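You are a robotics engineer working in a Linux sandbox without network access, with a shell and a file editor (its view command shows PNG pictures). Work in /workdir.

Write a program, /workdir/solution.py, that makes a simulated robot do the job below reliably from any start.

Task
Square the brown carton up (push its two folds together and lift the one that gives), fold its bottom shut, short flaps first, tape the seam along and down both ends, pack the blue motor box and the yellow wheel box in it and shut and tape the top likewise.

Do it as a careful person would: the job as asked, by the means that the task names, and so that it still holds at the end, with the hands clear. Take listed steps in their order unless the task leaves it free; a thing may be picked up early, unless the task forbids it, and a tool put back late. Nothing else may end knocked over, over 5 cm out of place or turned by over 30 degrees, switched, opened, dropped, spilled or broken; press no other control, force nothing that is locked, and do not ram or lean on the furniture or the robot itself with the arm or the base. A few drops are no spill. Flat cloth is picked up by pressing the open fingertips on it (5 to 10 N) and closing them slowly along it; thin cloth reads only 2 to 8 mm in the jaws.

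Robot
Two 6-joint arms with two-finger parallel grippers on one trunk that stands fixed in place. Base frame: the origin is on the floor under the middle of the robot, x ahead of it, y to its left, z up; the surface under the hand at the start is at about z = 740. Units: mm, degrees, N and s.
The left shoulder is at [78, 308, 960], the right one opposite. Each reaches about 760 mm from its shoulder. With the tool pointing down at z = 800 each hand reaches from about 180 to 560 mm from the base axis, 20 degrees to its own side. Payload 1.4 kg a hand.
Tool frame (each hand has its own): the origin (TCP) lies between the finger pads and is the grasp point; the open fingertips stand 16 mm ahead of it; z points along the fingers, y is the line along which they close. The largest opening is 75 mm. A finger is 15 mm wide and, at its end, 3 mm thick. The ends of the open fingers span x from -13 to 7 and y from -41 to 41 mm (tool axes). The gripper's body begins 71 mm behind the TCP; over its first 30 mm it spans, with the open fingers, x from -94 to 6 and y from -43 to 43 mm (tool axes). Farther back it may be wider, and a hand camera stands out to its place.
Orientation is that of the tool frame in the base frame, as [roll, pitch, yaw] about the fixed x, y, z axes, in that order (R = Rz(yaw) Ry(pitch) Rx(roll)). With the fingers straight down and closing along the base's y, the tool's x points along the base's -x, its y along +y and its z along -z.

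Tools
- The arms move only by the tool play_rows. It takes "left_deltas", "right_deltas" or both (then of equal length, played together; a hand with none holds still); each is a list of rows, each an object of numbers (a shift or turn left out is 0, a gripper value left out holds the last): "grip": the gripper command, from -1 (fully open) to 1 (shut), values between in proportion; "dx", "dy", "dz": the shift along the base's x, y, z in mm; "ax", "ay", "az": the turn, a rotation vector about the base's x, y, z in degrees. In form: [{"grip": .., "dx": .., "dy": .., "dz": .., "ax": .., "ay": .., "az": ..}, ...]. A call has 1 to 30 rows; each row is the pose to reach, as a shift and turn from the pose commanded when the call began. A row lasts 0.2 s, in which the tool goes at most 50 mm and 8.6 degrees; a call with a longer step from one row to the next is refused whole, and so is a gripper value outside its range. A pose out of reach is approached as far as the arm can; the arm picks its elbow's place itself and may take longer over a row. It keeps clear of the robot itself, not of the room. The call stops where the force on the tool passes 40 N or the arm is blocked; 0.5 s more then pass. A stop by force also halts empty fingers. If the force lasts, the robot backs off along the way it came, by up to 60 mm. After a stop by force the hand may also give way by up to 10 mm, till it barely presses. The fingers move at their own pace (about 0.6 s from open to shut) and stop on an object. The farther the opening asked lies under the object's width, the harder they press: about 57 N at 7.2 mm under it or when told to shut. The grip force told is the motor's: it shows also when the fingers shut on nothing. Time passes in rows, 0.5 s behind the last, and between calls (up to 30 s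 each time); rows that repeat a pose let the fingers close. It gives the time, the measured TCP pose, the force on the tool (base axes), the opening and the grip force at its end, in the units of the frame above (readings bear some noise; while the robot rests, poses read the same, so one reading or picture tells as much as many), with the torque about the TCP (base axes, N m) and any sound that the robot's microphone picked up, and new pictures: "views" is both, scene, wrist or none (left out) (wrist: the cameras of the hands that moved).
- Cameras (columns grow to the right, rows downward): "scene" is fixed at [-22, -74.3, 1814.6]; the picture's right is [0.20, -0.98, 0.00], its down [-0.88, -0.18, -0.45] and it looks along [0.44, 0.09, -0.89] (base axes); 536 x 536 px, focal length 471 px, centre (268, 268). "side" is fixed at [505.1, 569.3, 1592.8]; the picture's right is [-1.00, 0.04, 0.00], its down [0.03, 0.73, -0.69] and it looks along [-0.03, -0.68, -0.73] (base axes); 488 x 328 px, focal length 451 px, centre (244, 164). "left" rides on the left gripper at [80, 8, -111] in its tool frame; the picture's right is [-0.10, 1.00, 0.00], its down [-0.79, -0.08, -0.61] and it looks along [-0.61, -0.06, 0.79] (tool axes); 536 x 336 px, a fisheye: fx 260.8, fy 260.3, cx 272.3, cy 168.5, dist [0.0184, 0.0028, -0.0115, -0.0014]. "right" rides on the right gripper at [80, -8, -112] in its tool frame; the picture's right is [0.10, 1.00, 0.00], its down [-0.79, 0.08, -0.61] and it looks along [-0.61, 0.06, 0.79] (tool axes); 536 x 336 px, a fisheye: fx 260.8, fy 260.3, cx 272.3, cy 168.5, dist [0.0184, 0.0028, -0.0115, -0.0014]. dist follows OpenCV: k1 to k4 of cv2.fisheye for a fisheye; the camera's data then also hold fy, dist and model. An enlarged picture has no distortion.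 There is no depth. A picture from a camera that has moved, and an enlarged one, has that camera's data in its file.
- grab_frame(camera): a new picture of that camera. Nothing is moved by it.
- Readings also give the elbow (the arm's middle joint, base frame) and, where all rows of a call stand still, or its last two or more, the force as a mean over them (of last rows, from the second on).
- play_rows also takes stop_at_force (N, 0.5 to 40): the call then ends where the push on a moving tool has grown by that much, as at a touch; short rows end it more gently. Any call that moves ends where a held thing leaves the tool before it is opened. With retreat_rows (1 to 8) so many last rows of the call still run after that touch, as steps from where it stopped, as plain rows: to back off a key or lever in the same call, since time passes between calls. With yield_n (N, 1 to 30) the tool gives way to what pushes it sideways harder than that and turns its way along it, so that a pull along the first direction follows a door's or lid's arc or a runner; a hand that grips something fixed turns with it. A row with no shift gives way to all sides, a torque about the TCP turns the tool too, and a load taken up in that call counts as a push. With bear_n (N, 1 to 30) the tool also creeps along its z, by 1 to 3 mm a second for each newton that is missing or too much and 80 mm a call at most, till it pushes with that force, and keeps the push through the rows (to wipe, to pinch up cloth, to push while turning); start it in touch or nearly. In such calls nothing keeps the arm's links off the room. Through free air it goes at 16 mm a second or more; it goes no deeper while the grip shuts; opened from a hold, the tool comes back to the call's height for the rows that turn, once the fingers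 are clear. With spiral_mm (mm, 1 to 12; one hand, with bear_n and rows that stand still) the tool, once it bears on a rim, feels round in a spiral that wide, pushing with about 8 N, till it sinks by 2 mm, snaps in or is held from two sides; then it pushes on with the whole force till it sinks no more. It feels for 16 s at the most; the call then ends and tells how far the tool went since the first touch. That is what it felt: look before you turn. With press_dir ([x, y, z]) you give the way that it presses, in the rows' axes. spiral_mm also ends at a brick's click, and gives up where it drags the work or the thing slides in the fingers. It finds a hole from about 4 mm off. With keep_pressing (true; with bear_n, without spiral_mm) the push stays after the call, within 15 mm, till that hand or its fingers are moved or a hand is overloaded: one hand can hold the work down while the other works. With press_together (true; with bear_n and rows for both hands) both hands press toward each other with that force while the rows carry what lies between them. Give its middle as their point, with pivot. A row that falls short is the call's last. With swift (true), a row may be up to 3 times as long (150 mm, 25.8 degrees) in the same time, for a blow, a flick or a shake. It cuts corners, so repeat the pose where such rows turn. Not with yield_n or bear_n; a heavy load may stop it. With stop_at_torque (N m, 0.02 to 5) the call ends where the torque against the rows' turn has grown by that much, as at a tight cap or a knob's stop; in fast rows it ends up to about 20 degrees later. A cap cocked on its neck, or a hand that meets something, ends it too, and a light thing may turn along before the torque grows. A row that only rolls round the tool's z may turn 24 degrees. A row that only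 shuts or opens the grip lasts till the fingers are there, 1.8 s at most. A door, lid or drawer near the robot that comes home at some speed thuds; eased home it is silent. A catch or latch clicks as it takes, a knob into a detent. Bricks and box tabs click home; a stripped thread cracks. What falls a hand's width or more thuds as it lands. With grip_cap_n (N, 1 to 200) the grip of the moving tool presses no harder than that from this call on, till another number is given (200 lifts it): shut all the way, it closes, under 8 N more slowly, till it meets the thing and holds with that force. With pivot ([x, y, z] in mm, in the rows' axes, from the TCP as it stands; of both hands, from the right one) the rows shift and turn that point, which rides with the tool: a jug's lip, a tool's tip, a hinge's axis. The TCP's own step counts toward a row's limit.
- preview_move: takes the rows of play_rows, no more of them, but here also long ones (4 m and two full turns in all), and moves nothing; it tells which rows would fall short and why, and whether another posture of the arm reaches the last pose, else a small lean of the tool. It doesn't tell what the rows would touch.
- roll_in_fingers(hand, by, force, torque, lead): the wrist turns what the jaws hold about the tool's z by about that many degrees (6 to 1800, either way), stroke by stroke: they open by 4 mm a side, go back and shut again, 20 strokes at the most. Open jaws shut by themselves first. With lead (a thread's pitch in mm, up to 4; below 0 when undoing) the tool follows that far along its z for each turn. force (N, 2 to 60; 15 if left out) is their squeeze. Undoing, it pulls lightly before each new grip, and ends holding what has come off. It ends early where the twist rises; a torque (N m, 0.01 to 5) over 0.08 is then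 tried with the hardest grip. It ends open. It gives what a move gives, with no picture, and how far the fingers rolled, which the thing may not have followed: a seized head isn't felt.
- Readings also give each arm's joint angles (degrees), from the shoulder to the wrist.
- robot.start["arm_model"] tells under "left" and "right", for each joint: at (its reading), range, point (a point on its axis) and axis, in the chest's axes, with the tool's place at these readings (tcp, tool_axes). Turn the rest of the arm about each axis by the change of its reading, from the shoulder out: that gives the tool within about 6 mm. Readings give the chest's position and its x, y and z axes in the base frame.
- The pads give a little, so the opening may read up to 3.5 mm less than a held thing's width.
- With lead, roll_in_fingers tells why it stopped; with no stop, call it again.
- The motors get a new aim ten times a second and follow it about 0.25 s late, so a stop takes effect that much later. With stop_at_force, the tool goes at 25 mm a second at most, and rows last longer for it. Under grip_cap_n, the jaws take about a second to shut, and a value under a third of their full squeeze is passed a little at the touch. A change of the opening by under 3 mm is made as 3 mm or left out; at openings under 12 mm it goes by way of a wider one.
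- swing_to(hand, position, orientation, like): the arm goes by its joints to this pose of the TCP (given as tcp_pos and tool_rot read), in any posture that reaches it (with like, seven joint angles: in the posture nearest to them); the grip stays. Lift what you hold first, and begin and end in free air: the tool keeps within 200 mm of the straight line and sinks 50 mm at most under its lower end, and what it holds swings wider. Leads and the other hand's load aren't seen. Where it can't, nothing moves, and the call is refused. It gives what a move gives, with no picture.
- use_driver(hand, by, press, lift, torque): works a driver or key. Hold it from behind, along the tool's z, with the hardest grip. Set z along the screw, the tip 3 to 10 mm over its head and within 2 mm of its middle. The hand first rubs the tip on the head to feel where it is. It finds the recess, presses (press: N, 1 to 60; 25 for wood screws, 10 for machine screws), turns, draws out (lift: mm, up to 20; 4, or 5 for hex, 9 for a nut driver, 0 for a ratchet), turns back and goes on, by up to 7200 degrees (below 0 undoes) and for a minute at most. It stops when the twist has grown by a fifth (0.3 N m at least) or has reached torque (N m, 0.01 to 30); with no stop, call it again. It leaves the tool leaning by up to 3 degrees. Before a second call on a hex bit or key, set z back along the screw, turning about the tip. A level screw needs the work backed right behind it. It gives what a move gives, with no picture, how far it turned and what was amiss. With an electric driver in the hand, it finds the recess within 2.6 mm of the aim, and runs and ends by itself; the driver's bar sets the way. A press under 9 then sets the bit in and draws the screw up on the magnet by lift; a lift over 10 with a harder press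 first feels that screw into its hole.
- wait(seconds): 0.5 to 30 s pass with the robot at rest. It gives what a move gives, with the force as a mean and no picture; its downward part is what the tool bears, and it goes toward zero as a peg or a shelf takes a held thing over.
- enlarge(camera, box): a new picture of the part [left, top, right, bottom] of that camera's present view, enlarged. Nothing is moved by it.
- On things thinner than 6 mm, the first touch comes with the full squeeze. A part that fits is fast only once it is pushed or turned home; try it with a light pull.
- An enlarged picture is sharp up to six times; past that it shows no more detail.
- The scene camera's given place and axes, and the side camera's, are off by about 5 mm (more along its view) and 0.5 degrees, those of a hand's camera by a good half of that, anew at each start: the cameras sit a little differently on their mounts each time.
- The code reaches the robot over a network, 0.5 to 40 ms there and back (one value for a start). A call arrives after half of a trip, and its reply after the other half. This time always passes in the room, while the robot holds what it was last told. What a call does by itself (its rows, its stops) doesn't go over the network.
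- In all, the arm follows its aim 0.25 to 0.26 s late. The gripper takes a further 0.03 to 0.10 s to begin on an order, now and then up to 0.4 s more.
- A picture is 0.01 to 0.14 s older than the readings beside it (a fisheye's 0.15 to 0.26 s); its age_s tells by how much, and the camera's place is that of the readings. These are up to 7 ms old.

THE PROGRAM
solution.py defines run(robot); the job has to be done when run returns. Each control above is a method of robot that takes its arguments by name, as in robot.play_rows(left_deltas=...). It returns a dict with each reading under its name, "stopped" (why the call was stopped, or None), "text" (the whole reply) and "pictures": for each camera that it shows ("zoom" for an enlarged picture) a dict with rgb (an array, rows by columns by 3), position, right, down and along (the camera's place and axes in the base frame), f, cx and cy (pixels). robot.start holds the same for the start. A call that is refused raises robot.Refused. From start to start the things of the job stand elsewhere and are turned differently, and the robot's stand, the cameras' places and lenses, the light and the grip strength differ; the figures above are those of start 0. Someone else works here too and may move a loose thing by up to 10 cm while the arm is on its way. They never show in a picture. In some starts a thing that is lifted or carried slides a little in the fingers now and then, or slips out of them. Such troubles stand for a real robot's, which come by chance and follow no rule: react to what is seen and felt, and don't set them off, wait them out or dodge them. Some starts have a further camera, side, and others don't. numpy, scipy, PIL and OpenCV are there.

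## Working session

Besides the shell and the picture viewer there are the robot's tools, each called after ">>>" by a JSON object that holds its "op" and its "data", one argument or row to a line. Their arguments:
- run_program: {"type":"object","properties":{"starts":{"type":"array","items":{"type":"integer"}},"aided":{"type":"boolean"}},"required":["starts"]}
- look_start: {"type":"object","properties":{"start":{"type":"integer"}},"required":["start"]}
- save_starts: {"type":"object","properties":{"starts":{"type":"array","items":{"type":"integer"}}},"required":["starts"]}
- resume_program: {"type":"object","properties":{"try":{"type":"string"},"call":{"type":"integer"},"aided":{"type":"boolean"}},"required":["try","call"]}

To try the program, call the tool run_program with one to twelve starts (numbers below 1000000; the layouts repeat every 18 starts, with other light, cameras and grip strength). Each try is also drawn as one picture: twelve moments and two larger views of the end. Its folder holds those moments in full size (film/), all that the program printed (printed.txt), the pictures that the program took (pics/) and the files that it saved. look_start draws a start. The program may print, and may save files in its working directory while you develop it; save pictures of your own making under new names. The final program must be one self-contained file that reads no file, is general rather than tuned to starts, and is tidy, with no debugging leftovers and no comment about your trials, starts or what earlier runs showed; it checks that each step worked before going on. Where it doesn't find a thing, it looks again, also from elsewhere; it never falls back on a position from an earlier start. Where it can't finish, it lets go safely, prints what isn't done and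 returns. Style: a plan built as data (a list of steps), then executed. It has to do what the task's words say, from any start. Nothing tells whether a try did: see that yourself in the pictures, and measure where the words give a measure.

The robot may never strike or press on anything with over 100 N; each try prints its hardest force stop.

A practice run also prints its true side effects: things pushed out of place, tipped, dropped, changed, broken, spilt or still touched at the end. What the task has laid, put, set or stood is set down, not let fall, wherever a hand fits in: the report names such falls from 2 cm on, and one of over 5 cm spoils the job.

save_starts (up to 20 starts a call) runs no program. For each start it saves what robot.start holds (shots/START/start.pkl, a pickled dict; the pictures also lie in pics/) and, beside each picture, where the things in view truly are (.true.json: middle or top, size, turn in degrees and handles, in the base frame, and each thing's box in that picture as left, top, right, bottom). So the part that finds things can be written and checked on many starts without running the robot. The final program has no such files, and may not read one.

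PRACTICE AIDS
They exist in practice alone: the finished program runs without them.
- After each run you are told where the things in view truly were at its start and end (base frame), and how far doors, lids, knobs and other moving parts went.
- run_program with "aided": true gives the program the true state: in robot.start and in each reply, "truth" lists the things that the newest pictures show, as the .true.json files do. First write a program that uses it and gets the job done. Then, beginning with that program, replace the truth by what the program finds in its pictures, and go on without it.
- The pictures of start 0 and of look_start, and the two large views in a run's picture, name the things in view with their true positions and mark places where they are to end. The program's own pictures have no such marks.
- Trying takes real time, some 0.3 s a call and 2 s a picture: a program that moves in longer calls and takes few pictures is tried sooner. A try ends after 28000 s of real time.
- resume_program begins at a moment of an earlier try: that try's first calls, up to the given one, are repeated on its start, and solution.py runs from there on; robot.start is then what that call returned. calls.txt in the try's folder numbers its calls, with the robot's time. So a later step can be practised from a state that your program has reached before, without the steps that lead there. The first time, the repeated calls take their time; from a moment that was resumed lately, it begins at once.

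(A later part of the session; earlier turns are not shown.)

View /workdir/v/a.png

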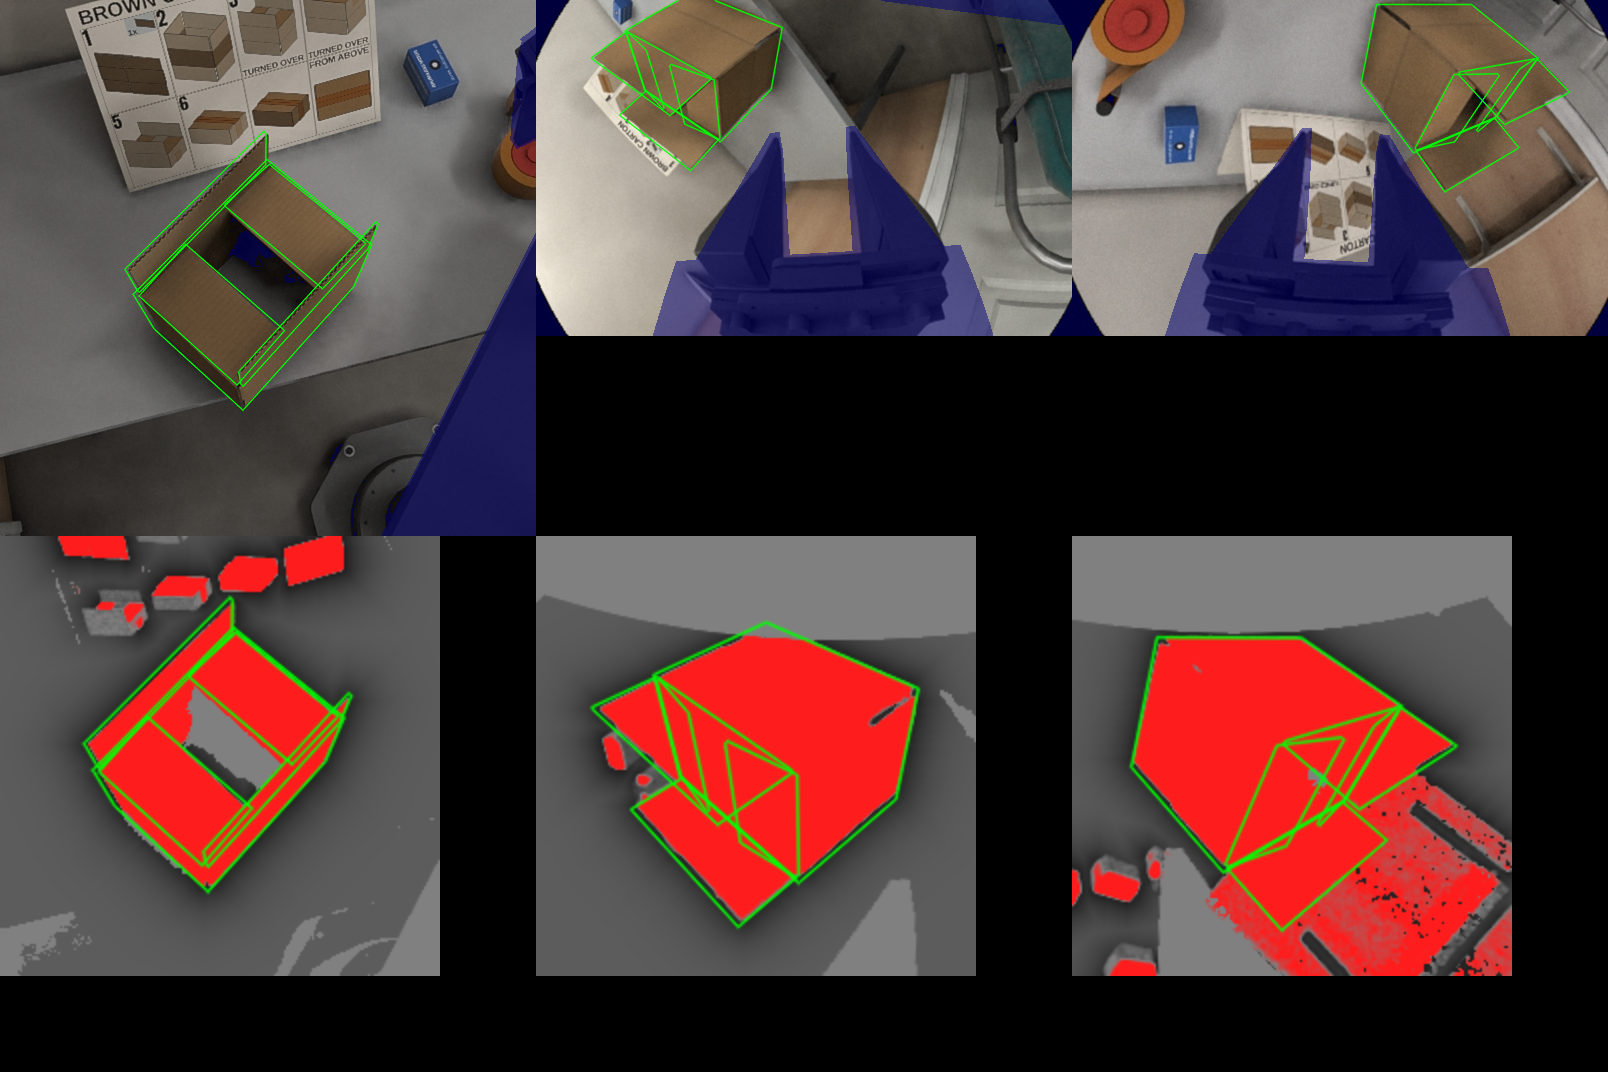

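```bash
cd /workdir; for s in 18 19 20 21 22 24 25 26 33 34; do echo == $s; grep -E "^   W " runs/068_start$s/log.txt;  awk '/ 6 stand it/{f=1} f{print} /\] short \|/{if(f){n++; if(n==1) {getline; print; exit}}}' runs/068_start$s/log.txt | grep -v -E "^  line|^    [a-z ]|^$" | cut -c1-190 | head -14; done
```

```text
== 18
   W [ 480. -100.] 136 -38 O [ 435. -100.] 71 right [ 472. -108.]
[220] 6 stand it with its bottom up t=452
  [237] carton [438. -93.] 66 [92] seen 0.98 share 0.92 ERR [3. 9.] -1.9 w 93/93 B 0/0/0/0 T -/0/-/0 t0 <<<
  [241] pinched |l p[458.  51. 834.] e[ 4.  4. -2.] F[-2.  2.  1.] w0 |r p[ 348. -201.  834.] e[-1. -1. -1.] F[-2. -3.  2.] w0 
  [243] hanging |l p[498.  37. 962.] e[ 2.  4. -2.] F[ 0.  6. -1.] w0 |r p[ 445. -233.  962.] e[ 0. -1. -2.] F[-3. -2.  0.] w0 
  [252] carton [472. -96.] 77 ['bottom', 0, 0, 0] seen 0.98 share 0.87 ERR [5. 3.] -0.4 w 91/91 B 0/0/0/0 T 0/0/1/- t90
[252] 7 fold the short bottom flaps t=515
   margins {'l': (0, 84), 'r': (2, 27)}
  [265] short |l p[463. -18. 902.] e[ -1. -17.  12.] F[-4.  1. 16.] w40 |r p[ 436. -168.  898.] e[ 4. 13.  2.] F[-6.  2. -0.] w40 
  [273] carton [471. -96.] 79 ['bottom', 80, 0, 0] seen 0.98 share 0.90 ERR [4. 2.] 1.0 w 89/89 B 86/91/0/0 T 0/0/1/- t90
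== 19
   W [ 504. -136.] 136 -38 O [ 444. -166.] 68 right [ 496. -160.]
[202] 6 stand it with its bottom up t=394
  [214] pinched |l p[471. -27. 833.] e[ 4.  2. -1.] F[0. 4. 1.] w0 |r p[ 353. -275.  832.] e[-1. -2. -3.] F[-1. -6. -1.] w0 
  [216] hanging |l p[529.  -0. 961.] e[ 3.  3. -2.] F[-0.  3. -2.] w0 |r p[ 461. -269.  961.] e[-1. -3. -2.] F[-2. -4. -1.] w0 
  [225] carton [ 497. -135.] 77 ['bottom', 0, 0, 0] seen 0.98 share 0.89 ERR [ 1. -2.] 0.3 w 89/89 B 0/0/0/0 T 0/0/0/- t90
[225] 7 fold the short bottom flaps t=440
   margins {'l': (-1, 104), 'r': (2, 27)}
  [242] carton [ 497. -135.] 77 ['bottom', 0, 0, 0] seen 0.98 share 0.88 ERR [ 0. -2.] 0.6 w 89/89 B 0/0/0/0 T 0/0/0/- t90
   margins {'l': (-1, 104), 'r': (2, 27)}
  [247] short |l p[495. -56. 903.] e[ -1. -20.  13.] F[-7.  3. 10.] w40 |r p[ 461. -208.  898.] e[ 4. 13.  2.] F[-7.  3. -1.] w40 
  [255] carton [ 497. -138.] 77 ['bottom', 80, 0, 0] seen 0.99 share 0.91 ERR [ 1. -1.] 1.1 w 88/88 B 85/92/1/0 T 0/0/0/- t90
== 20
   W [468. -52.] 132 -38 O [558.  68.] 94 right [452. -68.]
[210] 6 stand it with its bottom up t=414
  [222] pinched |l p[521. 187. 831.] e[ 1.  3. -1.] F[-1.  6. -2.] w0 |r p[563. -84. 833.] e[ 3. -5.  0.] F[-3. -5.  0.] w1 
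  [224] hanging |l p[475.  87. 961.] e[ 2.  4. -2.] F[ 2.  6. -0.] w0 |r p[ 443. -187.  961.] e[ 2. -2. -2.] F[ 1. -6. -2.] w1 
  [233] carton [459. -51.] 83 ['bottom', 0, 0, -9] seen 0.97 share 0.85 ERR [0. 2.] -1.7 w 81/81 B 1/0/0/0 T 0/0/0/- t90
[233] 7 fold the short bottom flaps t=459
   margins {'l': (1, 36), 'r': (1, 35)}
  [246] short |l p[440.  37. 899.] e[  1. -16.   2.] F[-3. -2. -0.] w40 |r p[ 428. -123.  901.] e[ 8. 17.  5.] F[-3.  4.  4.] w39 
  [254] carton [461. -49.] 83 ['bottom', 80, 0, 0] seen 0.97 share 0.90 ERR [ 0. -0.] -0.0 w 88/88 B 91/94/-1/-1 T 0/0/0/- t90
== 21
   W [ 396. -100.] 130 -80 O [351.  95.] 101 left [372. -36.]
[201] 6 stand it with its bottom up t=371
  [218] carton [349.  94.] 94 [92] seen 0.98 share 0.93 ERR [-5.  2.] 0.2 w 93/93 B 0/0/0/0 T 1/0/0/0 t0
  [222] pinched |l p[307. 232. 832.] e[ 2.  4. -3.] F[-2.  4.  0.] w0 |r p[316. -44. 833.] e[ 1. -2. -2.] F[-1. -6. -0.] w0 
  [224] hanging |l p[413.  36. 964.] e[-1.  1.  1.] F[-2.  0.  0.] w0 |r p[ 360. -232.  965.] e[-0.  1.  1.] F[-0.  1. -0.] w0 
  [233] carton [355. -85.] 87 ['bottom', 0, 0, -18] seen 0.95 share 0.87 ERR [-4.  1.] 2.6 w 73/73 B 1/1/0/0 T 1/0/0/- t90
[233] 7 fold the short bottom flaps t=442
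   carry_strokes
  [240] still [354. -86.] 89 ['bottom', 0, 0, -18] seen 0.95 share 0.89 ERR [-6.  1.] 4.7 <<<
  [252] carton [ 405. -108.] 53 ['bottom', 0, 0, -18] seen 0.98 share 0.80 ERR [  5. -10.] -22.4 w 101/101 B 1/1/0/0 T 1/0/-/- t90 <<<
VISIONFAIL 252 inspect
   couple_strokes
   margins {'l': (-1, 186), 'r': (-1, 186)}
  [259] still [ 405. -100.] 31 ['bottom', 0, 0, -18] seen 0.98 share 0.81 ERR [ 5. -1.] -44.7 <<<
  [269] carton [ 401. -115.] 25 ['bottom', 0, 0, -18] seen 0.98 share 0.82 ERR [  1. -17.] -50.3 w 101/101 B 1/1/0/0 T 1/0/-/- t90 <<<
== 22
   W [ 348. -196.] 120 -80 O [333.  44.] 92 left [340. -60.]
[165] 6 stand it with its bottom up t=340
   margins {'l': (9, 31), 'r': (2, 55)}
  [177] pinched |l p[275. 176. 832.] e[-2.  3. -4.] F[ 1.  5. -1.] w0 |r p[ 284. -100.  831.] e[-0. -2. -3.] F[-0. -4. -2.] w0 
  [180] hanging |l p[390. -67. 969.] e[-0.  1.  5.] F[-4.  2.  1.] w0 |r p[ 289. -320.  961.] e[-0. -0. -3.] F[-0. -0.  0.] w0 
  [189] carton [ 383. -181.] 87 [92] seen 0.99 share 0.85 ERR [ -2. -45.] 3.4 w 68/68 B 1/1/0/0 T 0/0/-/0 t0 <<<
VISIONFAIL 189 inspect
Could not stand it with its bottom up: the carton did not swing round.
    
    
TROUBLE in 6 : the carton did not swing round
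  [189] now |l p[ 282.  225. 1051.] e[-0. -1.  0.] F[2. 0. 0.] w0 |r p[ 201. -520.  927.] e[-1.  0.  0.] F[0. 2. 2.] w0 
  [198] carton [ 387. -160.] 83 [92] seen 0.99 share 0.85 ERR [  2. -23.] -1.0 w 68/68 B 1/1/0/0 T 0/0/-/0 t0 <<<
VISIONFAIL 198 inspect
   shove_strokes
== 24
   W [ 504. -136.] 136 -38 O [ 474. -166.] 69 right [ 496. -160.]
[178] 6 stand it with its bottom up t=372
  [185] still [ 481. -190.] 66 [104] seen 0.99 share 0.90 ERR [ -1. -10.] 0.6 <<<
  [190] pinched |l p[504. -28. 829.] e[ 3.  3. -2.] F[-0.  4. -0.] w0 |r p[ 393. -278.  830.] e[-2. -2. -3.] F[ 0. -4. -2.] w0 
  [192] hanging |l p[528.  -0. 960.] e[ 3.  3. -3.] F[ 5.  3. -1.] w0 |r p[ 461. -268.  962.] e[-1. -3. -1.] F[-2. -2.  1.] w0 
  [201] carton [ 429. -118.] 76 ['bottom', 0, 0, 0] seen 0.96 share 0.85 ERR [-0. -0.] 0.7 w 89/89 B 0/0/0/0 T 0/0/1/- t90
[201] 7 fold the short bottom flaps t=418
   carry_strokes
  [220] carton [ 504. -137.] 76 ['bottom', 0, 0, 0] seen 0.98 share 0.85 ERR [0. 1.] -0.2 w 84/84 B 0/0/0/0 T 0/0/0/- t90
   margins {'l': (-2, 144), 'r': (2, 26)}
  [233] short |l p[504. -60. 902.] e[  4. -26.  24.] F[-1.  1. 20.] w40 |r p[ 464. -209.  898.] e[ 3. 13.  1.] F[-0.  4. -0.] w40 
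  [241] carton [ 503. -138.] 75 ['bottom', 80, 0, 0] seen 0.97 share 0.89 ERR [1. 1.] 0.6 w 87/87 B 83/93/0/-1 T -/0/1/- t90
== 25
   W [456. -52.] 131 -38 O [441.  83.] 96 left [408.   4.]
[161] 6 stand it with its bottom up t=325
  [173] pinched |l p[402. 217. 832.] e[ 0.  5. -4.] F[1. 9. 0.] w0 |r p[420. -61. 833.] e[ 1. -5. -2.] F[ 1. -6.  0.] w0 
  [175] hanging |l p[463.  84. 963.] e[ 0.  1. -1.] F[-2.  0.  1.] w0 |r p[ 431. -186.  963.] e[-1. -0. -1.] F[1. 0. 0.] w0 
  [184] carton [442. -48.] 93 ['bottom', 0, 0, -18] seen 0.98 share 0.83 ERR [ 5. -1.] -0.3 w 68/68 B 1/1/0/0 T 1/0/0/- t90
[184] 7 fold the short bottom flaps t=369
   couple_strokes
  [201] carton [441. -46.] 93 ['bottom', 0, 0, -18] seen 0.98 share 0.83 ERR [4. 1.] -1.0 w 68/68 B 1/1/0/0 T 1/0/0/- t90
  [211] carton [441. -48.] 93 ['bottom', 0, 0, -18] seen 0.98 share 0.83 ERR [ 5. -0.] -0.3 w 68/68 B 1/1/0/0 T 1/0/0/- t90
   couple_strokes
  [228] carton [441. -46.] 93 ['bottom', 0, 0, -18] seen 0.98 share 0.83 ERR [4. 1.] -0.7 w 68/68 B 1/1/0/0 T 1/0/0/- t90
  [238] carton [441. -48.] 93 ['bottom', 0, 0, -18] seen 0.98 share 0.83 ERR [ 4. -0.] -0.8 w 68/68 B 1/1/0/0 T 1/0/0/- t90
   couple_strokes
  [255] carton [442. -46.] 93 ['bottom', 0, 0, -18] seen 0.98 share 0.83 ERR [5. 1.] -0.1 w 68/68 B 1/1/0/0 T 1/0/0/- t90
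  [265] carton [441. -47.] 93 ['bottom', 0, 0, -18] seen 0.98 share 0.83 ERR [4. 1.] -0.5 w 68/68 B 1/1/0/0 T 1/0/0/- t90
== 26
   W [456. -52.] 131 -38 O [441. -37.] 77 right [448. -60.]
[203] 6 stand it with its bottom up t=400
  [215] pinched |l p[440. 104. 831.] e[ 3.  5. -3.] F[2. 7. 0.] w0 |r p[ 370. -166.  832.] e[-1. -3. -2.] F[-0. -8. -1.] w0 
  [217] hanging |l p[464.  86. 961.] e[ 2.  3. -3.] F[ 3.  6. -2.] w0 |r p[ 431. -187.  962.] e[-1. -1. -2.] F[-3. -1.  0.] w0 
  [226] carton [449. -51.] 87 ['bottom', 0, 0, -18] seen 0.98 share 0.85 ERR [8. 1.] -0.8 w 66/66 B 0/0/0/0 T 0/0/1/- t90
[226] 7 fold the short bottom flaps t=447
   margins {'l': (1, 34), 'r': (1, 39)}
  [243] carton [448. -51.] 87 ['bottom', 0, 0, -18] seen 0.98 share 0.86 ERR [7. 1.] -0.9 w 66/66 B 0/0/0/0 T 0/0/1/- t90
   margins {'l': (1, 34), 'r': (1, 39)}
   STOP stopped in row 29 (right hand): the force on the tool passed its limit at 46 N (the readings are from after the stop); the commanded pose is now the measured one ['stopped in row 29 
Could not fold the short bottom flaps: stopped in row 29 (right hand): the force on the tool passed its limit at 46 N (the readings are from after the stop); the commanded pose is now the me
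    
    
    
TROUBLE in 7 : stopped in row 29 (right hand): the force on the tool passed its limit at 46 N (the readings are from after the stop); the commanded pose is now the m
== 33
   W [456. -52.] 131 -38 O [441. -37.] 77 right [448. -60.]
[213] 6 stand it with its bottom up t=437
  [225] pinched |l p[454. 106. 832.] e[ 2.  3. -2.] F[-3.  2.  3.] w0 |r p[ 370. -157.  830.] e[-0. -2. -4.] F[-2. -4. -3.] w0 
  [227] hanging |l p[463.  85. 962.] e[ 1.  2. -1.] F[ 3.  5. -1.] w0 |r p[ 431. -188.  959.] e[ 1. -2. -4.] F[-1. -3. -0.] w0 
  [236] carton [448. -52.] 85 ['bottom', 0, 0, -18] seen 0.97 share 0.86 ERR [3. 2.] -1.5 w 67/67 B 0/0/0/0 T 1/0/0/- t90
[236] 7 fold the short bottom flaps t=482
   margins {'l': (1, 34), 'r': (1, 39)}
   STOP stopped in row 8 (right hand): the held thing left the tool; the commanded pose is now the measured one ['stopped in row 8 (right hand): the held thing left the tool; the commanded p
Could not fold the short bottom flaps: stopped in row 8 (right hand): the held thing left the tool; the commanded pose is now the measured one.
    
    
    
TROUBLE in 7 : stopped in row 8 (right hand): the held thing left the tool; the commanded pose is now the measured one
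  [249] now |l p[438.  22. 923.] e[0. 0. 0.] F[-2.  1. 11.] w40 |r p[448. -93. 933.] e[0. 0. 0.] F[-0. -2. 14.] w40 
  [261] carton [444.   2.] 122 ['bottom', 0, 0, -18] seen 0.99 share 0.83 ERR [5. 1.] -4.2 w 57/57 B 4/2/-1/-14 T 1/-/-6/1 t90 <<<
== 34
   W [ 468. -112.] 135 -38 O [483. -67.] 74 right [ 468. -112.]
[206] 6 stand it with its bottom up t=412
  [218] pinched |l p[494.  81. 832.] e[ 8.  8. -4.] F[-2.  7.  1.] w0 |r p[ 401. -183.  834.] e[-1. -2. -1.] F[-3. -9.  1.] w0 
  [220] hanging |l p[492.  28. 960.] e[ 6.  6. -4.] F[ 6.  9. -2.] w0 |r p[ 431. -247.  962.] e[-0. -3. -2.] F[-4. -5.  0.] w0 
  [229] carton [ 472. -113.] 79 ['bottom', 0, 0, -9] seen 0.98 share 0.89 ERR [5. 3.] 0.3 w 82/82 B 0/0/0/0 T 0/0/1/- t90
[229] 7 fold the short bottom flaps t=454
   margins {'l': (0, 70), 'r': (1, 35)}
  [242] short |l p[460. -26. 901.] e[ -3. -14.   9.] F[ 3. -6. 11.] w40 |r p[ 435. -186.  899.] e[ 7. 13.  2.] F[4. 4. 2.] w40 
  [250] carton [ 470. -113.] 77 ['bottom', 80, 0, 0] seen 0.97 share 0.91 ERR [4. 3.] 0.3 w 87/87 B 95/96/0/-1 T 0/0/0/- t90
```

```bash
cd /workdir; for r in 067 068; do for d in runs/${r}_start*; do echo "$d $(grep -A1 -m1 'hanging' $d/log.txt | tail -1) || $(grep -A4 -m1 'hanging' $d/log.txt | grep -m1 ' carton ' | sed 's/.*ERR//')"; done; done; cat src/30_plan.py
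```

```text
runs/067_start18  || 
runs/067_start19      x2 [ 349. -145.] 59 w 80/80 B 0/0/0/0 T 0/0/0/0 t90 ||  [  0. -11.] 5.1 w 78/78 B 0/0/0/0 T 0/0/0/- t90 <<<
runs/067_start21      x2 [253. 109.] 92 w 89/89 B 0/0/0/0 T 1/0/0/0 t59 ||  [5. 2.] 0.2 w 82/82 B 0/0/0/0 T 0/0/0/- t90
runs/067_start22      x4 [179.  57.] 84 w 92/92 B 0/0/0/0 T 2/0/0/-1 t93 ||  [-1.  4.] -1.7 w 95/95 B 0/0/0/0 T 1/0/0/1 t90
runs/067_start23      x3 [341.   2.] 73 w 84/84 B 0/0/0/0 T 1/0/0/0 t68 ||  [ 4. -1.] -0.7 w 81/81 B 0/0/0/0 T 1/0/1/- t90
runs/067_start24      x2 [ 379. -110.] 68 w 74/74 B 0/0/0/0 T 0/0/0/0 t88 ||  [  1. -11.] 6.0 w 73/73 B 0/0/0/0 T 0/0/1/- t90 <<<
runs/067_start25      x2 [355.  80.] 93 w 87/87 B 0/0/0/0 T 1/0/0/0 t58 ||  [ 3. -1.] -0.9 w 85/85 B 0/0/0/- T 1/0/-/- t90
runs/067_start27      x2 [277.  96.] 93 w 90/90 B 0/0/0/0 T 1/0/0/-1 t91 ||  [ 5. -2.] 1.1 w 90/90 B 0/0/0/0 T 1/0/0/- t90
runs/067_start31      x2 [268.  88.] 95 w 84/84 B 0/0/0/0 T 1/0/0/-1 t68 ||  [ 2. -1.] 0.4 w 81/81 B 0/0/0/0 T 0/0/0/- t90
runs/067_start33      x4 [347.  -2.] 74 w 79/79 B 0/0/0/0 T 0/0/0/0 t59 ||  [  6. -13.] 5.4 w 76/76 B 0/0/0/0 T 0/0/1/- t90 <<<
runs/067_start34      x2 [454. -35.] 73 w 78/78 B 0/0/0/0 T 0/0/0/0 t30 ||  [ 3. -1.] -0.3 w 81/81 B 0/0/1/0 T 0/0/-/0 t0
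runs/067_start35      x3 [234.  50.] 97 w 86/86 B 0/0/0/0 T 1/0/0/0 t92 ||  [4. 0.] -1.1 w 85/85 B 0/0/0/0 T 1/0/0/- t90
runs/068_start18      x2 [377. -72.] 78 w 87/87 B 0/0/0/0 T 0/0/1/0 t104 ||  [5. 3.] -0.4 w 91/91 B 0/0/0/0 T 0/0/1/- t90
runs/068_start19      x2 [ 408. -106.] 75 w 86/86 B 0/0/0/0 T 0/0/0/0 t98 ||  [ 1. -2.] 0.3 w 89/89 B 0/0/0/0 T 0/0/0/- t90
runs/068_start20      x2 [363. -23.] 85 w 81/81 B 1/0/1/0 T 0/0/0/0 t101 ||  [0. 2.] -1.7 w 81/81 B 1/0/0/0 T 0/0/0/- t90
runs/068_start21      x2 [275. -52.] 84 w 73/73 B 1/1/0/0 T 1/0/1/0 t90 ||  [-4.  1.] 2.6 w 73/73 B 1/1/0/0 T 1/0/0/- t90
runs/068_start22      x2 [ 351. -111.] 74 w 58/58 B 1/1/0/0 T 1/0/1/0 t30 ||  [ -2. -45.] 3.4 w 68/68 B 1/1/0/0 T 0/0/-/0 t0 <<<
runs/068_start24      x2 [ 399. -112.] 74 w 86/86 B 0/0/0/0 T 0/0/1/0 t109 ||  [-0. -0.] 0.7 w 89/89 B 0/0/0/0 T 0/0/1/- t90
runs/068_start25      x2 [357. -19.] 93 w 69/69 B 1/0/0/0 T 1/0/0/0 t90 ||  [ 5. -1.] -0.3 w 68/68 B 1/1/0/0 T 1/0/0/- t90
runs/068_start26      x2 [378.  -6.] 85 w 61/61 B 0/0/0/0 T 0/0/0/0 t87 ||  [8. 1.] -0.8 w 66/66 B 0/0/0/0 T 0/0/1/- t90
runs/068_start28  || 
runs/068_start32  || 
runs/068_start33      x3 [369. -14.] 84 w 66/66 B 0/0/0/0 T 1/0/0/0 t88 ||  [3. 2.] -1.5 w 67/67 B 0/0/0/0 T 1/0/0/- t90
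runs/068_start34      x2 [385. -91.] 76 w 87/87 B 0/0/0/0 T 0/0/0/0 t78 ||  [5. 3.] 0.3 w 82/82 B 0/0/0/0 T 0/0/1/- t90
# ---------------------------------------------------------------------------------- motion planning

# One station of a stroke: where the working point of the hand is, the tool's usual orientation there,
# the force with which it pushes, the jaws' opening, the shape that the work has by then, the share
# of the stroke's freedom to lean that applies there, and how far the leaning tool is spun about its z.
Station = namedtuple('Station', 'at R push width solids loose spin', defaults=(0 * UP, 0.0, (), 1.0, 0.0))
Stroke = namedtuple('Stroke', 'q at point widths margin cost')


def over(value, limit):
    return np.maximum(value - limit, 0) ** 2


def shortfall(margin, wanted):
    return over(wanted, margin) + 12 * over(0, margin)


def aim(hand, stations, room, point=TIP, lean=(0, 0, 0), drift=1.0, loath=0.002, load=(), weight=None, rounds=10):
    """Joint commands for a stroke. The tool may depart from its usual orientation by up to lean about
    its own axes, so as to keep within the joints' ranges and clear of the room; drift is how much
    that departure may change along the stroke. Weight is (tool point, N) of what the hand carries."""
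    at, usual, push = (np.array([station[k] for station in stations], float) for k in range(3))
    along = np.linspace(-1, 1, len(stations))[:, None] * drift
    lean = vec(*lean) * vec(*(station.loose for station in stations))[:, None]
    spin = vec(*(station.spin for station in stations))[:, None]

    def rate(choice):
        away = choice[:, None, :3] + choice[:, None, 3:] * along
        tilt = away[..., :2] / np.maximum(size(away[..., :2]), 1)[..., None]
        away = np.concatenate([tilt, np.clip(away[..., 2:], -1, 1)], -1) * lean
        R = usual @ turn(away * FLAT) @ turn((away + spin) * UP)
        q, stretch = joints(hand, at - R @ point, R)
        links = chain(hand, q)
        told = q + give(links, at, push)
        if weight:
            told = told + give(links, links.tcp + links.R @ weight[0], UP * weight[1])
        free = np.minimum(np.minimum(slack(hand, q), slack(hand, told)), 0.6 * stretch)
        far, near = [], []
        for k, station in enumerate(stations):
            centres, radii = hull(Chain(*(part[:, k] for part in links)), station.width, load)
            above = centres[..., 2] - radii - TABLE + 24 * (radii < 11)
            far.append(np.minimum(distance(centres, room) - radii, above + 8).min(-1))
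            near.append((distance(centres, station.solids) - radii).min(-1))
        far, near = np.stack(far, 1), np.stack(near, 1)
        cost = (shortfall(free, 12) + 0.5 * shortfall(0.6 * stretch, 12) + shortfall(far / 2, 12)
                + shortfall(near, 12) + loath * dot(away * vec(1, 1, 0.4), away)).mean(1) \
            + 0.002 * (np.diff(q, axis=1) ** 2).sum((1, 2))
        return told, np.minimum(free, np.minimum(far, near + 3)).min(1), cost

    choice = np.zeros(6)
    if lean.any():
        choice = search(lambda c: rate(c)[2], choice, vec(0.6, 0.6, 0.5, 0.2, 0.2, 0.15), rounds)
    told, margin, cost = rate(choice[None])
    return Stroke(told[0], at, point, [station.width for station in stations], margin[0], cost[0])


def apart(strokes):
    """The least clearance between the arms while they play their strokes in step."""
    left, right = strokes['left'], strokes['right']
    balls = [hull(chain('left', q), width) for q, width in zip(left.q, left.widths)]
    return min((distance(centres, arm_solids('right', q, width)) - radii).min()
               for (centres, radii), q, width in zip(balls, right.q, right.widths))


def route(hand, start, goal, room, width, load=()):
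    """A curve in joint space through free air, and its least clearance away from its ends."""
    t = np.linspace(0, 1, 31)[:, None]
    wanted = np.minimum(45, 8 + 300 * np.minimum(t, 1 - t))[:, 0]

    def rate(bulge):
        q = start + (goal - start) * t + 3 * t * (1 - t) * ((1 - t) * bulge[:, None, :6] + t * bulge[:, None, 6:])
        centres, radii = hull(chain(hand, q), width, load)
        clear = (np.minimum(distance(centres, room), centres[..., 2] - TABLE) - radii).min(-1)
        travel = size(np.diff(centres[:, :, 0], axis=1)).sum(1)
        cost = (shortfall(clear, wanted) + 10 * shortfall(slack(hand, q), 6)).mean(1) \
            + 0.01 * travel + 0.001 * dot(bulge, bulge)
        return q, clear, cost

    bulge = np.zeros(12)
    if (rate(bulge[None])[1][0] < 0.8 * wanted).any():
        raised = [np.tile(vec(0, -25, 5, 0, 0, 0) * k, 2) for k in range(3)]
        bulge = search(lambda b: rate(b)[2], raised, 20, rounds=9, crowd=70, shrink=0.78)
    q, clear, _ = rate(bulge[None])
    return q[0], clear[0, 3:-3].min()


def framing(links, points):
    """How many degrees points lie, on the mean, outside the band of a hand's picture that its fingers leave free."""
    x, y, z = np.moveaxis((points - links.tcp[:, None]) @ links.R - EYE, -1, 0)
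    return np.sqrt(over(np.abs(atan2(y, np.hypot(x, z))), 48) + over(np.abs(atan2(-x, z) - 16), 14)).mean(-1)


def clearance(hand, q, room):
    centres, radii = hull(chain(hand, q), WIDEST)
    return (np.minimum(distance(centres, room), centres[..., 2] - TABLE) - radii).min(-1)


def viewpoint(hand, usual, room, points, facing=UP, stay=0.02):
    """A posture near the usual one from which a hand's camera sees some points of a surface."""
    def cost(q):
        links = chain(hand, q)
        way = links.tcp + links.R @ EYE - points.mean(0)
        return 3 * framing(links, points) + shortfall(clearance(hand, q, room) / 3, 18) + shortfall(slack(hand, q), 10) \
            + 300 * over(0.5, dot(unit(way), facing)) + 0.002 * over(260, size(way)) \
            + stay * size(links.tcp - chain(hand, usual).tcp) + 0.06 * size(q - usual)

    return search(cost, usual, vec(25, 20, 20, 30, 30, 60), rounds=14, crowd=150, shrink=0.8)


def varied_views(hand, start, room, board, count):
    """Postures, as unlike each other as can be, from which a hand's camera sees the leaflet."""
    q = np.random.default_rng(count).uniform(vec(-40, -40, 40, -70, 20, -100), vec(90, 70, 160, 78, 160, 100), (80000, 6))
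    links = chain(hand, q)
    way = links.tcp + links.R @ EYE - board.spot(*vec(0, 150))
    q = q[(size(way) > 260) & (size(way) < 650) & (dot(unit(way), board.normal) > 0.45) & (links.tcp[:, 2] < 1120)
          & (links.R[:, 2, 2] < 0) & (dot(links.R @ vec(-0.28, 0, 0.96), -unit(way)) > 0.7)]
    q = q[np.argsort(framing(chain(hand, q), board.spot(vec(-150, 150, -150, 150), vec(70, 70, 230, 230))))[:1500]]
    q = q[clearance(hand, q, room) > 45][:300]
    chosen, gaps = [], np.full(len(q), np.inf)
    for _ in range(min(count, len(q))):
        chosen.append(q[gaps.argmax()])
        gaps = np.minimum(gaps, size((q - chosen[-1]) * vec(1.5, 1.5, 1, 1, 1, 0.6)))
    tour = [start]
    while chosen:
        tour.append(chosen.pop(np.argmin(size(chosen - tour[-1]))))
    return tour[1:]
```

```bash
cd /workdir; cat src/40_hands.py; cat src/65_places.py; sed -n 1,60p src/50_things.py
```

```text
# -------------------------------------------------------------------------------------------- hands

class Trouble(Exception):
    """A step did not go as it should."""


class Hands:
    """Plays joint paths as rows, and keeps the readings and the commanded poses. These two are the motors'
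    own; the methods take and give true angles and places."""

    def __init__(self, robot):
        self.robot = robot
        self.read = dict(robot.start)
        self.told = {hand: self.reading(hand) for hand in SIDE}
        self.heard = ''
        OFFSETS.update({hand: np.zeros(6) for hand in SIDE})

    def reading(self, hand):
        return (np.array(self.read[hand + '_tcp_pos'], float),
                Rotation.from_euler('xyz', self.read[hand + '_tool_rot'], degrees=True).as_matrix())

    def angles(self, hand):
        """Where the joints are."""
        return joints(hand, *self.reading(hand))[0] + OFFSETS[hand]

    def q(self, hand):
        """Where the joints are told to be."""
        return joints(hand, *self.told[hand])[0] + OFFSETS[hand]

    def place(self, hand, point):
        links = chain(hand, self.angles(hand))
        return links.tcp + links.R @ point

    def lag(self, hand):
        return self.reading(hand)[0] - self.told[hand][0]

    def width(self, hand):
        return self.read[hand + '_width']

    def note(self, reply):
        self.read.update(reply)
        self.heard += ''.join(line for line in reply['text'].split('\n') if line.startswith('heard'))

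    def wait(self, seconds):
        self.note(self.robot.wait(seconds=seconds))

    def send(self, rows, grip=None, **options):
        """Plays lists of tool poses, one pose a row."""
        for first in range(0, len(next(iter(rows.values()))), 30):
            call = {}
            for hand, poses in rows.items():
                tcp, R = self.told[hand]
                call[hand + '_deltas'] = [
                    dict(zip(('dx', 'dy', 'dz', 'ax', 'ay', 'az'), map(float, [*(p - tcp), *turn_between(R, Q)])),
                         **({} if grip is None else {'grip': float(grip)})) for p, Q in poses[first:first + 30]]
            reply = self.robot.play_rows(**call, **options)
            self.note(reply)
            if reply['stopped'] or 'out of reach' in reply['text']:
                print('   STOP', reply['stopped'], [l[:200] for l in reply['text'].split('\n') if 'reach' in l or 'measured' in l])  #dev
                for hand in SIDE if 'measured one' in reply['text'] else rows:
                    self.told[hand] = self.reading(hand)
                raise Trouble(reply['stopped'] or 'a pose was out of reach')
            for hand, poses in rows.items():
                self.told[hand] = poses[first:first + 30][-1]

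    def follow(self, paths, pace=10, rest=0):
        """Moves the hands in step through lists of joint angles, by at most pace mm a row."""
        goals = {hand: chain(hand, np.clip(np.reshape(path, (-1, 6)) - OFFSETS[hand], LOWEST + 0.5, HIGHEST - 0.5))
                 for hand, path in paths.items()}
        rows = {hand: [self.told[hand]] for hand in paths}
        for k in range(len(next(iter(goals.values())).tcp)):
            legs = {hand: (*rows[hand][-1], goal.tcp[k] - rows[hand][-1][0],
                           turn_between(rows[hand][-1][1], goal.R[k])) for hand, goal in goals.items()}
            count = math.ceil(max(max(size(shift) / pace, size(twist) / min(7, 2 + pace / 4), 1e-3)
                                  for _, _, shift, twist in legs.values()))
            for hand, (p, R, shift, twist) in legs.items():
                rows[hand] += [(p + shift * i / count, turn(twist * i / count) @ R) for i in range(1, count + 1)]
        self.send({hand: poses[1:] + poses[-1:] * rest for hand, poses in rows.items()})

    def relax(self, hands):
        """Takes the push off hands, where they are."""
        self.follow({hand: self.angles(hand) for hand in hands}, 20, rest=1)

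    def jaws(self, hands, width, **options):
        self.send({hand: [self.told[hand]] * 4 for hand in hands}, 1 - 2 * width / WIDEST, **options)


# ------------------------------------------------------------------------------------------- places
# Where the work is done, chosen so that both arms reach it and have room.

def radius(hand, at):
    return size((at - MOUNT[hand]) * FLAT)


def outline(solids):
    """Points all over the floor plan of some blocks."""
    spread = np.array([(x, y, 0) for x in np.linspace(-1, 1, 7) for y in np.linspace(-1, 1, 5)])
    return np.vstack([centre + (spread * half) @ R.T for centre, R, half in solids])


def elbow_room(sleeve):
    """The patch of table that squaring the carton up takes."""
    return block(sleeve.at(-HALF_WIDE), sleeve.yaw, 2 * (HALF_LONG + HALF_WIDE + 65), sleeve.BREADTH + 40, 300)


def work_patches(work, upright):
    """The patches of table that turning the carton and holding it by its ends take."""
    return [block(work + UP * TABLE, yaw, 440, 185, 300) for yaw in (0, 45, 90, 135)] \
        + [block(upright.at(), upright.yaw, 480, 230, 300)]


def in_the_way(thing, solids):
    return distance(outline(thing.bulk()), solids).min() < 0


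def cramped(room, bench, spots):
    """A cost for standing the carton too near the table's edge, the leaflet or the robot."""
    return 0.06 * over(135, bench.inset(spots)) + 0.3 * over(170, distance(spots + TABLE * UP, bench.board.bulk())) \
        + 0.1 * over(210, distance(spots + 900 * UP, room))


def work_place(room, bench):
    """The centre at which the carton is to stand, its yaw for taping, and the hold on the gun."""
    spots = lattice(vec(450, -70, 0), 150, 12)
    rough = cramped(room, bench, spots) + 0.004 * over(radius('left', spots), 510) + 0.01 * over(radius('right', spots), 465)
    options = []
    for k in np.flatnonzero(rough < rough.min() + 50):
        for skew, hold in itertools.product((-14, -7, 0, 7), HOLDS):
            yaw = bearing(MOUNT['left'] - spots[k]) + skew
            cost = rough[k] + hold.cost + 0.05 * skew ** 2 + 3 * tape_stroke(room, Carton(spots[k], yaw, 'top'), hold).cost
            options.append((cost, k, yaw, hold))

    def whole_cost(option):
        cost, k, yaw, hold = option
        bottom, top = (Carton(spots[k], yaw, end) for end in RIM)
        return cost + 3 * tape_stroke(room, bottom, hold).cost + sum(stroke.cost for stroke in steady_strokes(room, top)) \
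            + total({hand: long_stroke(room, top, hand) for hand in SIDE}) + hold_stroke(room, top).cost

    _, k, yaw, hold = min(sorted(options)[:40:2], key=whole_cost)
    return spots[k], yaw, hold


def packing_place(room, bench, work, hand):
    """The nearest place to the work place at which a hand reaches into the carton."""
    spots = lattice(work, 200, 8)
    return spots[np.argmin(size(spots - work) + 0.2 * over(radius(hand, spots), 455) + cramped(room, bench, spots))]


def opening_place(room, bench, work, flat, boxes):
    """Where the flat carton is to lie while it is squared up and lifted."""
    options = []
    for centre in lattice(work + vec(0, 60, 0), 180, 15):
        for skew in (-8, -4, 0, 4):
            sleeve = flat._replace(centre=centre, yaw=square_yaw(centre) + skew)
            left, right = sleeve.corner(1, 0), sleeve.corner(-1, 1)
            cost = 0.1 * skew ** 2 + 0.0004 * size(centre - work) ** 2 + 0.0002 * size(centre - flat.centre) ** 2 \
                + 0.05 * over(60, bench.inset(left)) + 0.05 * over(105, bench.inset(centre)) \
                + 0.01 * over(radius('left', left), 590) + 0.02 * over(330, radius('right', right)) \
                + 0.01 * over(390, centre[0]) + 0.15 * shortfall(distance(outline(sleeve.bulk()), room).min() - 8, 22) \
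                + 0.02 * over(110, distance(right + 40 * UP, room)) \
                + 25 * sum(in_the_way(box, [elbow_room(sleeve)]) for box in boxes)
            options.append((cost, len(options), sleeve))
    return min((cost + anvil_stroke(room, sleeve).cost + raise_stroke(room, sleeve).cost
                + total(stand_strokes(room, sleeve._replace(angle=90), squarely(work, 'bottom'))), k, sleeve)
               for cost, k, sleeve in sorted(options)[:60:4])[2]


def gun_place(room, bench, work, gun, hold):
    """A place near the gun's own at which it lies so that the right hand can pick it up for taping."""
    options = []
    for hub in lattice(gun.place(HUB), 160, 40):
        for skew in (65, 80, 95, 110):
            yaw = bearing(hub - MOUNT['right']) + skew
            goal = Gun(hub - turn(UP * yaw) @ HUB, yaw)
            way = outline([solid for pose in between(gun, goal) for solid in pose.bulk()])
            cost = 0.0004 * size(hub - gun.place(HUB) * FLAT) ** 2 + 0.002 * (yaw - gun.yaw) ** 2 \
                + 0.05 * over(90, bench.margin(hub)) + 0.1 * over(25, distance(way, room).min()) \
                + 0.02 * over(240, size((outline(goal.bulk()) - work) * FLAT).min()) \
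                + 0.01 * over(290, radius('right', goal.place(hold.grip))) + 0.01 * over(radius('right', hub), 430)
            options.append((cost, len(options), goal))
    options = [(cost + gun_stroke(room, goal, hold).cost, k, goal) for cost, k, goal in sorted(options)[:60]]
    return min((cost + drag_stroke(room, gun, goal).cost, k, goal) for cost, k, goal in sorted(options)[:8])[2]


def packing_grips(room, carton, hand, box, first):
    """The holds with which a box can be lowered into the carton, each with its stroke."""
    grips = [Grip(hand, 0, pitch, offset) for pitch in (0, -8, 8, 16) for offset in (0, -14, 14)]
    options = [(grip, pack_stroke(room, carton, box, grip, first)) for grip in grips]
    return [(grip, stroke) for grip, stroke in options if stroke.margin > -3]


def best_packing(room, box, options):
    """The best of these holds for the box as it lies: its cost, the hold, and its two strokes."""
    plans = [(grip, grasp_stroke(room, box, grip), pack) for held, pack in options
             for grip in (held, held._replace(flip=180))]
    return min(((grip.cost + grasp.cost + pack.cost, grip, grasp, pack) for grip, grasp, pack in plans
                if grasp.margin > 4), key=lambda plan: plan[0], default=None)


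def free_spots(room, bench):
    spots = lattice(vec(350, -100, 0), 750, 25)
    return spots[(bench.margin(spots) > 55) & (distance(spots + UP * (TABLE + 5), room) > 65)]


def waiting_cost(room, bench, needed, hand, spots):
    """How ill spots suit a box that waits to be packed by a hand."""
    low = spots + UP * (TABLE + 25)
    return 0.01 * over(radius(hand, spots), 430) + 0.02 * over(260, radius(hand, spots)) \
        + 150 * (distance(low, needed) < 55) + 0.02 * over(90, np.maximum(distance(low, needed), 55)) \
        + 0.02 * over(100, distance(low, room)) + 0.02 * over(170, distance(low, TRUNK)) \
        + 0.02 * over(80, bench.margin(spots))


def grasps(room, box, hand):
    """The best few holds that a hand has on a box, each with its cost."""
    grips = [Grip(hand, flip, pitch, offset, *skew) for flip in (0, 180)
             for pitch in (-63, -59, *range(-54, 55, 9), 59, 63) for offset in ((0,) if abs(pitch) < 50 else (0, -24, 24))
             for skew in ((0, 0), (14, 0), (-14, 0), (0, 14), (0, -14))]
    strokes = ((grip, grasp_stroke(room, box, grip)) for grip in grips)
    return sorted((grip.cost + stroke.cost, grip) for grip, stroke in strokes if stroke.margin > 4)[:3]


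def hops(room, box, hand, spots, costs, packer):
    """Ways for a hand to move a box to one of some spots: cost, hold and goal, the best first."""
    plans = []
    for cost, grip in grasps(room, box, hand):
        for k in np.argsort(costs + 0.1 * over(radius(hand, spots), 450 + 4 * abs(grip.pitch)))[:32:2]:
            for skew in range(0, 360, 20):
                goal = box._replace(centre=spots[k], yaw=bearing(spots[k] - MOUNT[packer]) + skew)
                lay = grasp_stroke(room, goal, grip)
                if lay.margin > 4:
                    plans.append((costs[k] + cost + lay.cost + 30 * sin(skew) ** 2, grip, goal))
    return sorted(plans, key=lambda plan: plan[0])


def best_hop(room, bench, carton, box, needed, packer, packings):
    """The move that takes a box off the needed patches to where the packing hand can pack it. If only the other
    hand reaches the box, that one hands it over, on the table or on the flat carton."""
    flat = isinstance(carton, Sleeve)
    spots = free_spots(room + carton.bulk(), bench)
    spots = spots[size(spots - box.centre) > 40]
    room = room if flat else room + carton.bulk()
    plans = hops(room, box, packer, spots, waiting_cost(room, bench, needed, packer, spots)
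                 + 0.01 * size(spots - box.centre), packer)
    fitting = (plan for plan in plans[:150] if not in_the_way(plan[2], needed) and best_packing(room, plan[2], packings))
    if not plans:
        spots = np.vstack([spots] + [carton.at(along, across, carton.thickness(along) - 2 - TABLE) for along in
                                     range(-230, 61, 29) for across in range(-75, 76, 25) if flat])
        plans = hops(room, box, OTHER[packer], spots, 0.003 * over(radius(packer, spots), 450) + spots[:, 2], packer)
        fitting = (plan for plan in plans[:40:4] if grasps(room, plan[2], packer))
    return next(itertools.chain(fitting, plans), None)


# ------------------------------------------------------------------------------------------- things

HALF_LONG, HALF_WIDE, CARD, FLAP = 120.0, 85.0, 4.0, 86.0     # inside, to the hinges
WALL = 94.0                                                    # between a short wall's two hinges
RIM = {'bottom': TABLE + FLAP + CARD - 1 + WALL, 'top': TABLE + CARD + 1 + WALL}


class Placed:
    """A thing with a centre on the floor plan and a yaw, which is the way of its long axis."""

    @property
    def along(self):
        return heading(self.yaw)

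    @property
    def across(self):
        return heading(self.yaw - 90)

    def at(self, along=0.0, across=0.0, height=0.0):
        return self.centre + along * self.along + across * self.across + (TABLE + height) * UP

    def parts(self):
        """The thing's shape as it is seen, as lists of points with convex outlines."""
        return [corners(solid) for solid in self.bulk()]


class Sleeve(namedtuple('Sleeve', 'centre yaw angle'), Placed):
    """The carton lying on a long wall, whose middle is the centre. Its long axis points to the left;
    the short walls stand at an angle, 2 when it is flat and 90 when it is square."""
    BREADTH = 2 * FLAP + WALL + 2 * CARD
    paint = 'card'
    faces, push_height, pinch_height = (0, 180), 40, HALF_WIDE

    @staticmethod
    def thickness(along):
        """How high the flat carton is at a place on its long axis."""
        return np.interp(along, (-290, -50, 120), (14, 14, 8))

    def corner(self, end, raised):
        """A crease: end is 1 for the left one and -1 for the right one."""
        return self.at(end * HALF_LONG, 0, CARD) + raised * 2 * HALF_WIDE * mix(-self.along, UP, self.angle)

    def parts(self):
        if self.angle < 5:
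            return [corners(block(self.at(-HALF_WIDE, 0, CARD), self.yaw, 2 * (HALF_LONG + HALF_WIDE), self.BREADTH, 8))]
        return [np.array([self.corner(end, raised) + end * CARD * self.along + (2 * raised - 1) * CARD * UP
                          + side * self.BREADTH / 2 * self.across
                          for end in (1, -1) for raised in (0, 1) for side in (1, -1)])]

    def bulk(self):
        lean, height = 2 * HALF_WIDE * cos(self.angle), 2 * HALF_WIDE * sin(self.angle) + 2 * CARD
        return [block(self.at(-lean / 2, 0, height / 2), self.yaw,
                      2 * (HALF_LONG + CARD) + abs(lean), self.BREADTH, height)]

    solids = bulk


class Carton(namedtuple('Carton', 'centre yaw end short long skew', defaults=(0.0, 0.0, 0.0)), Placed):
    """The squared carton, standing with its bottom or top end up. Its long axis points to the left;
    short and long are the angles of the upper flaps, and skew is how far the short walls are off square."""
```

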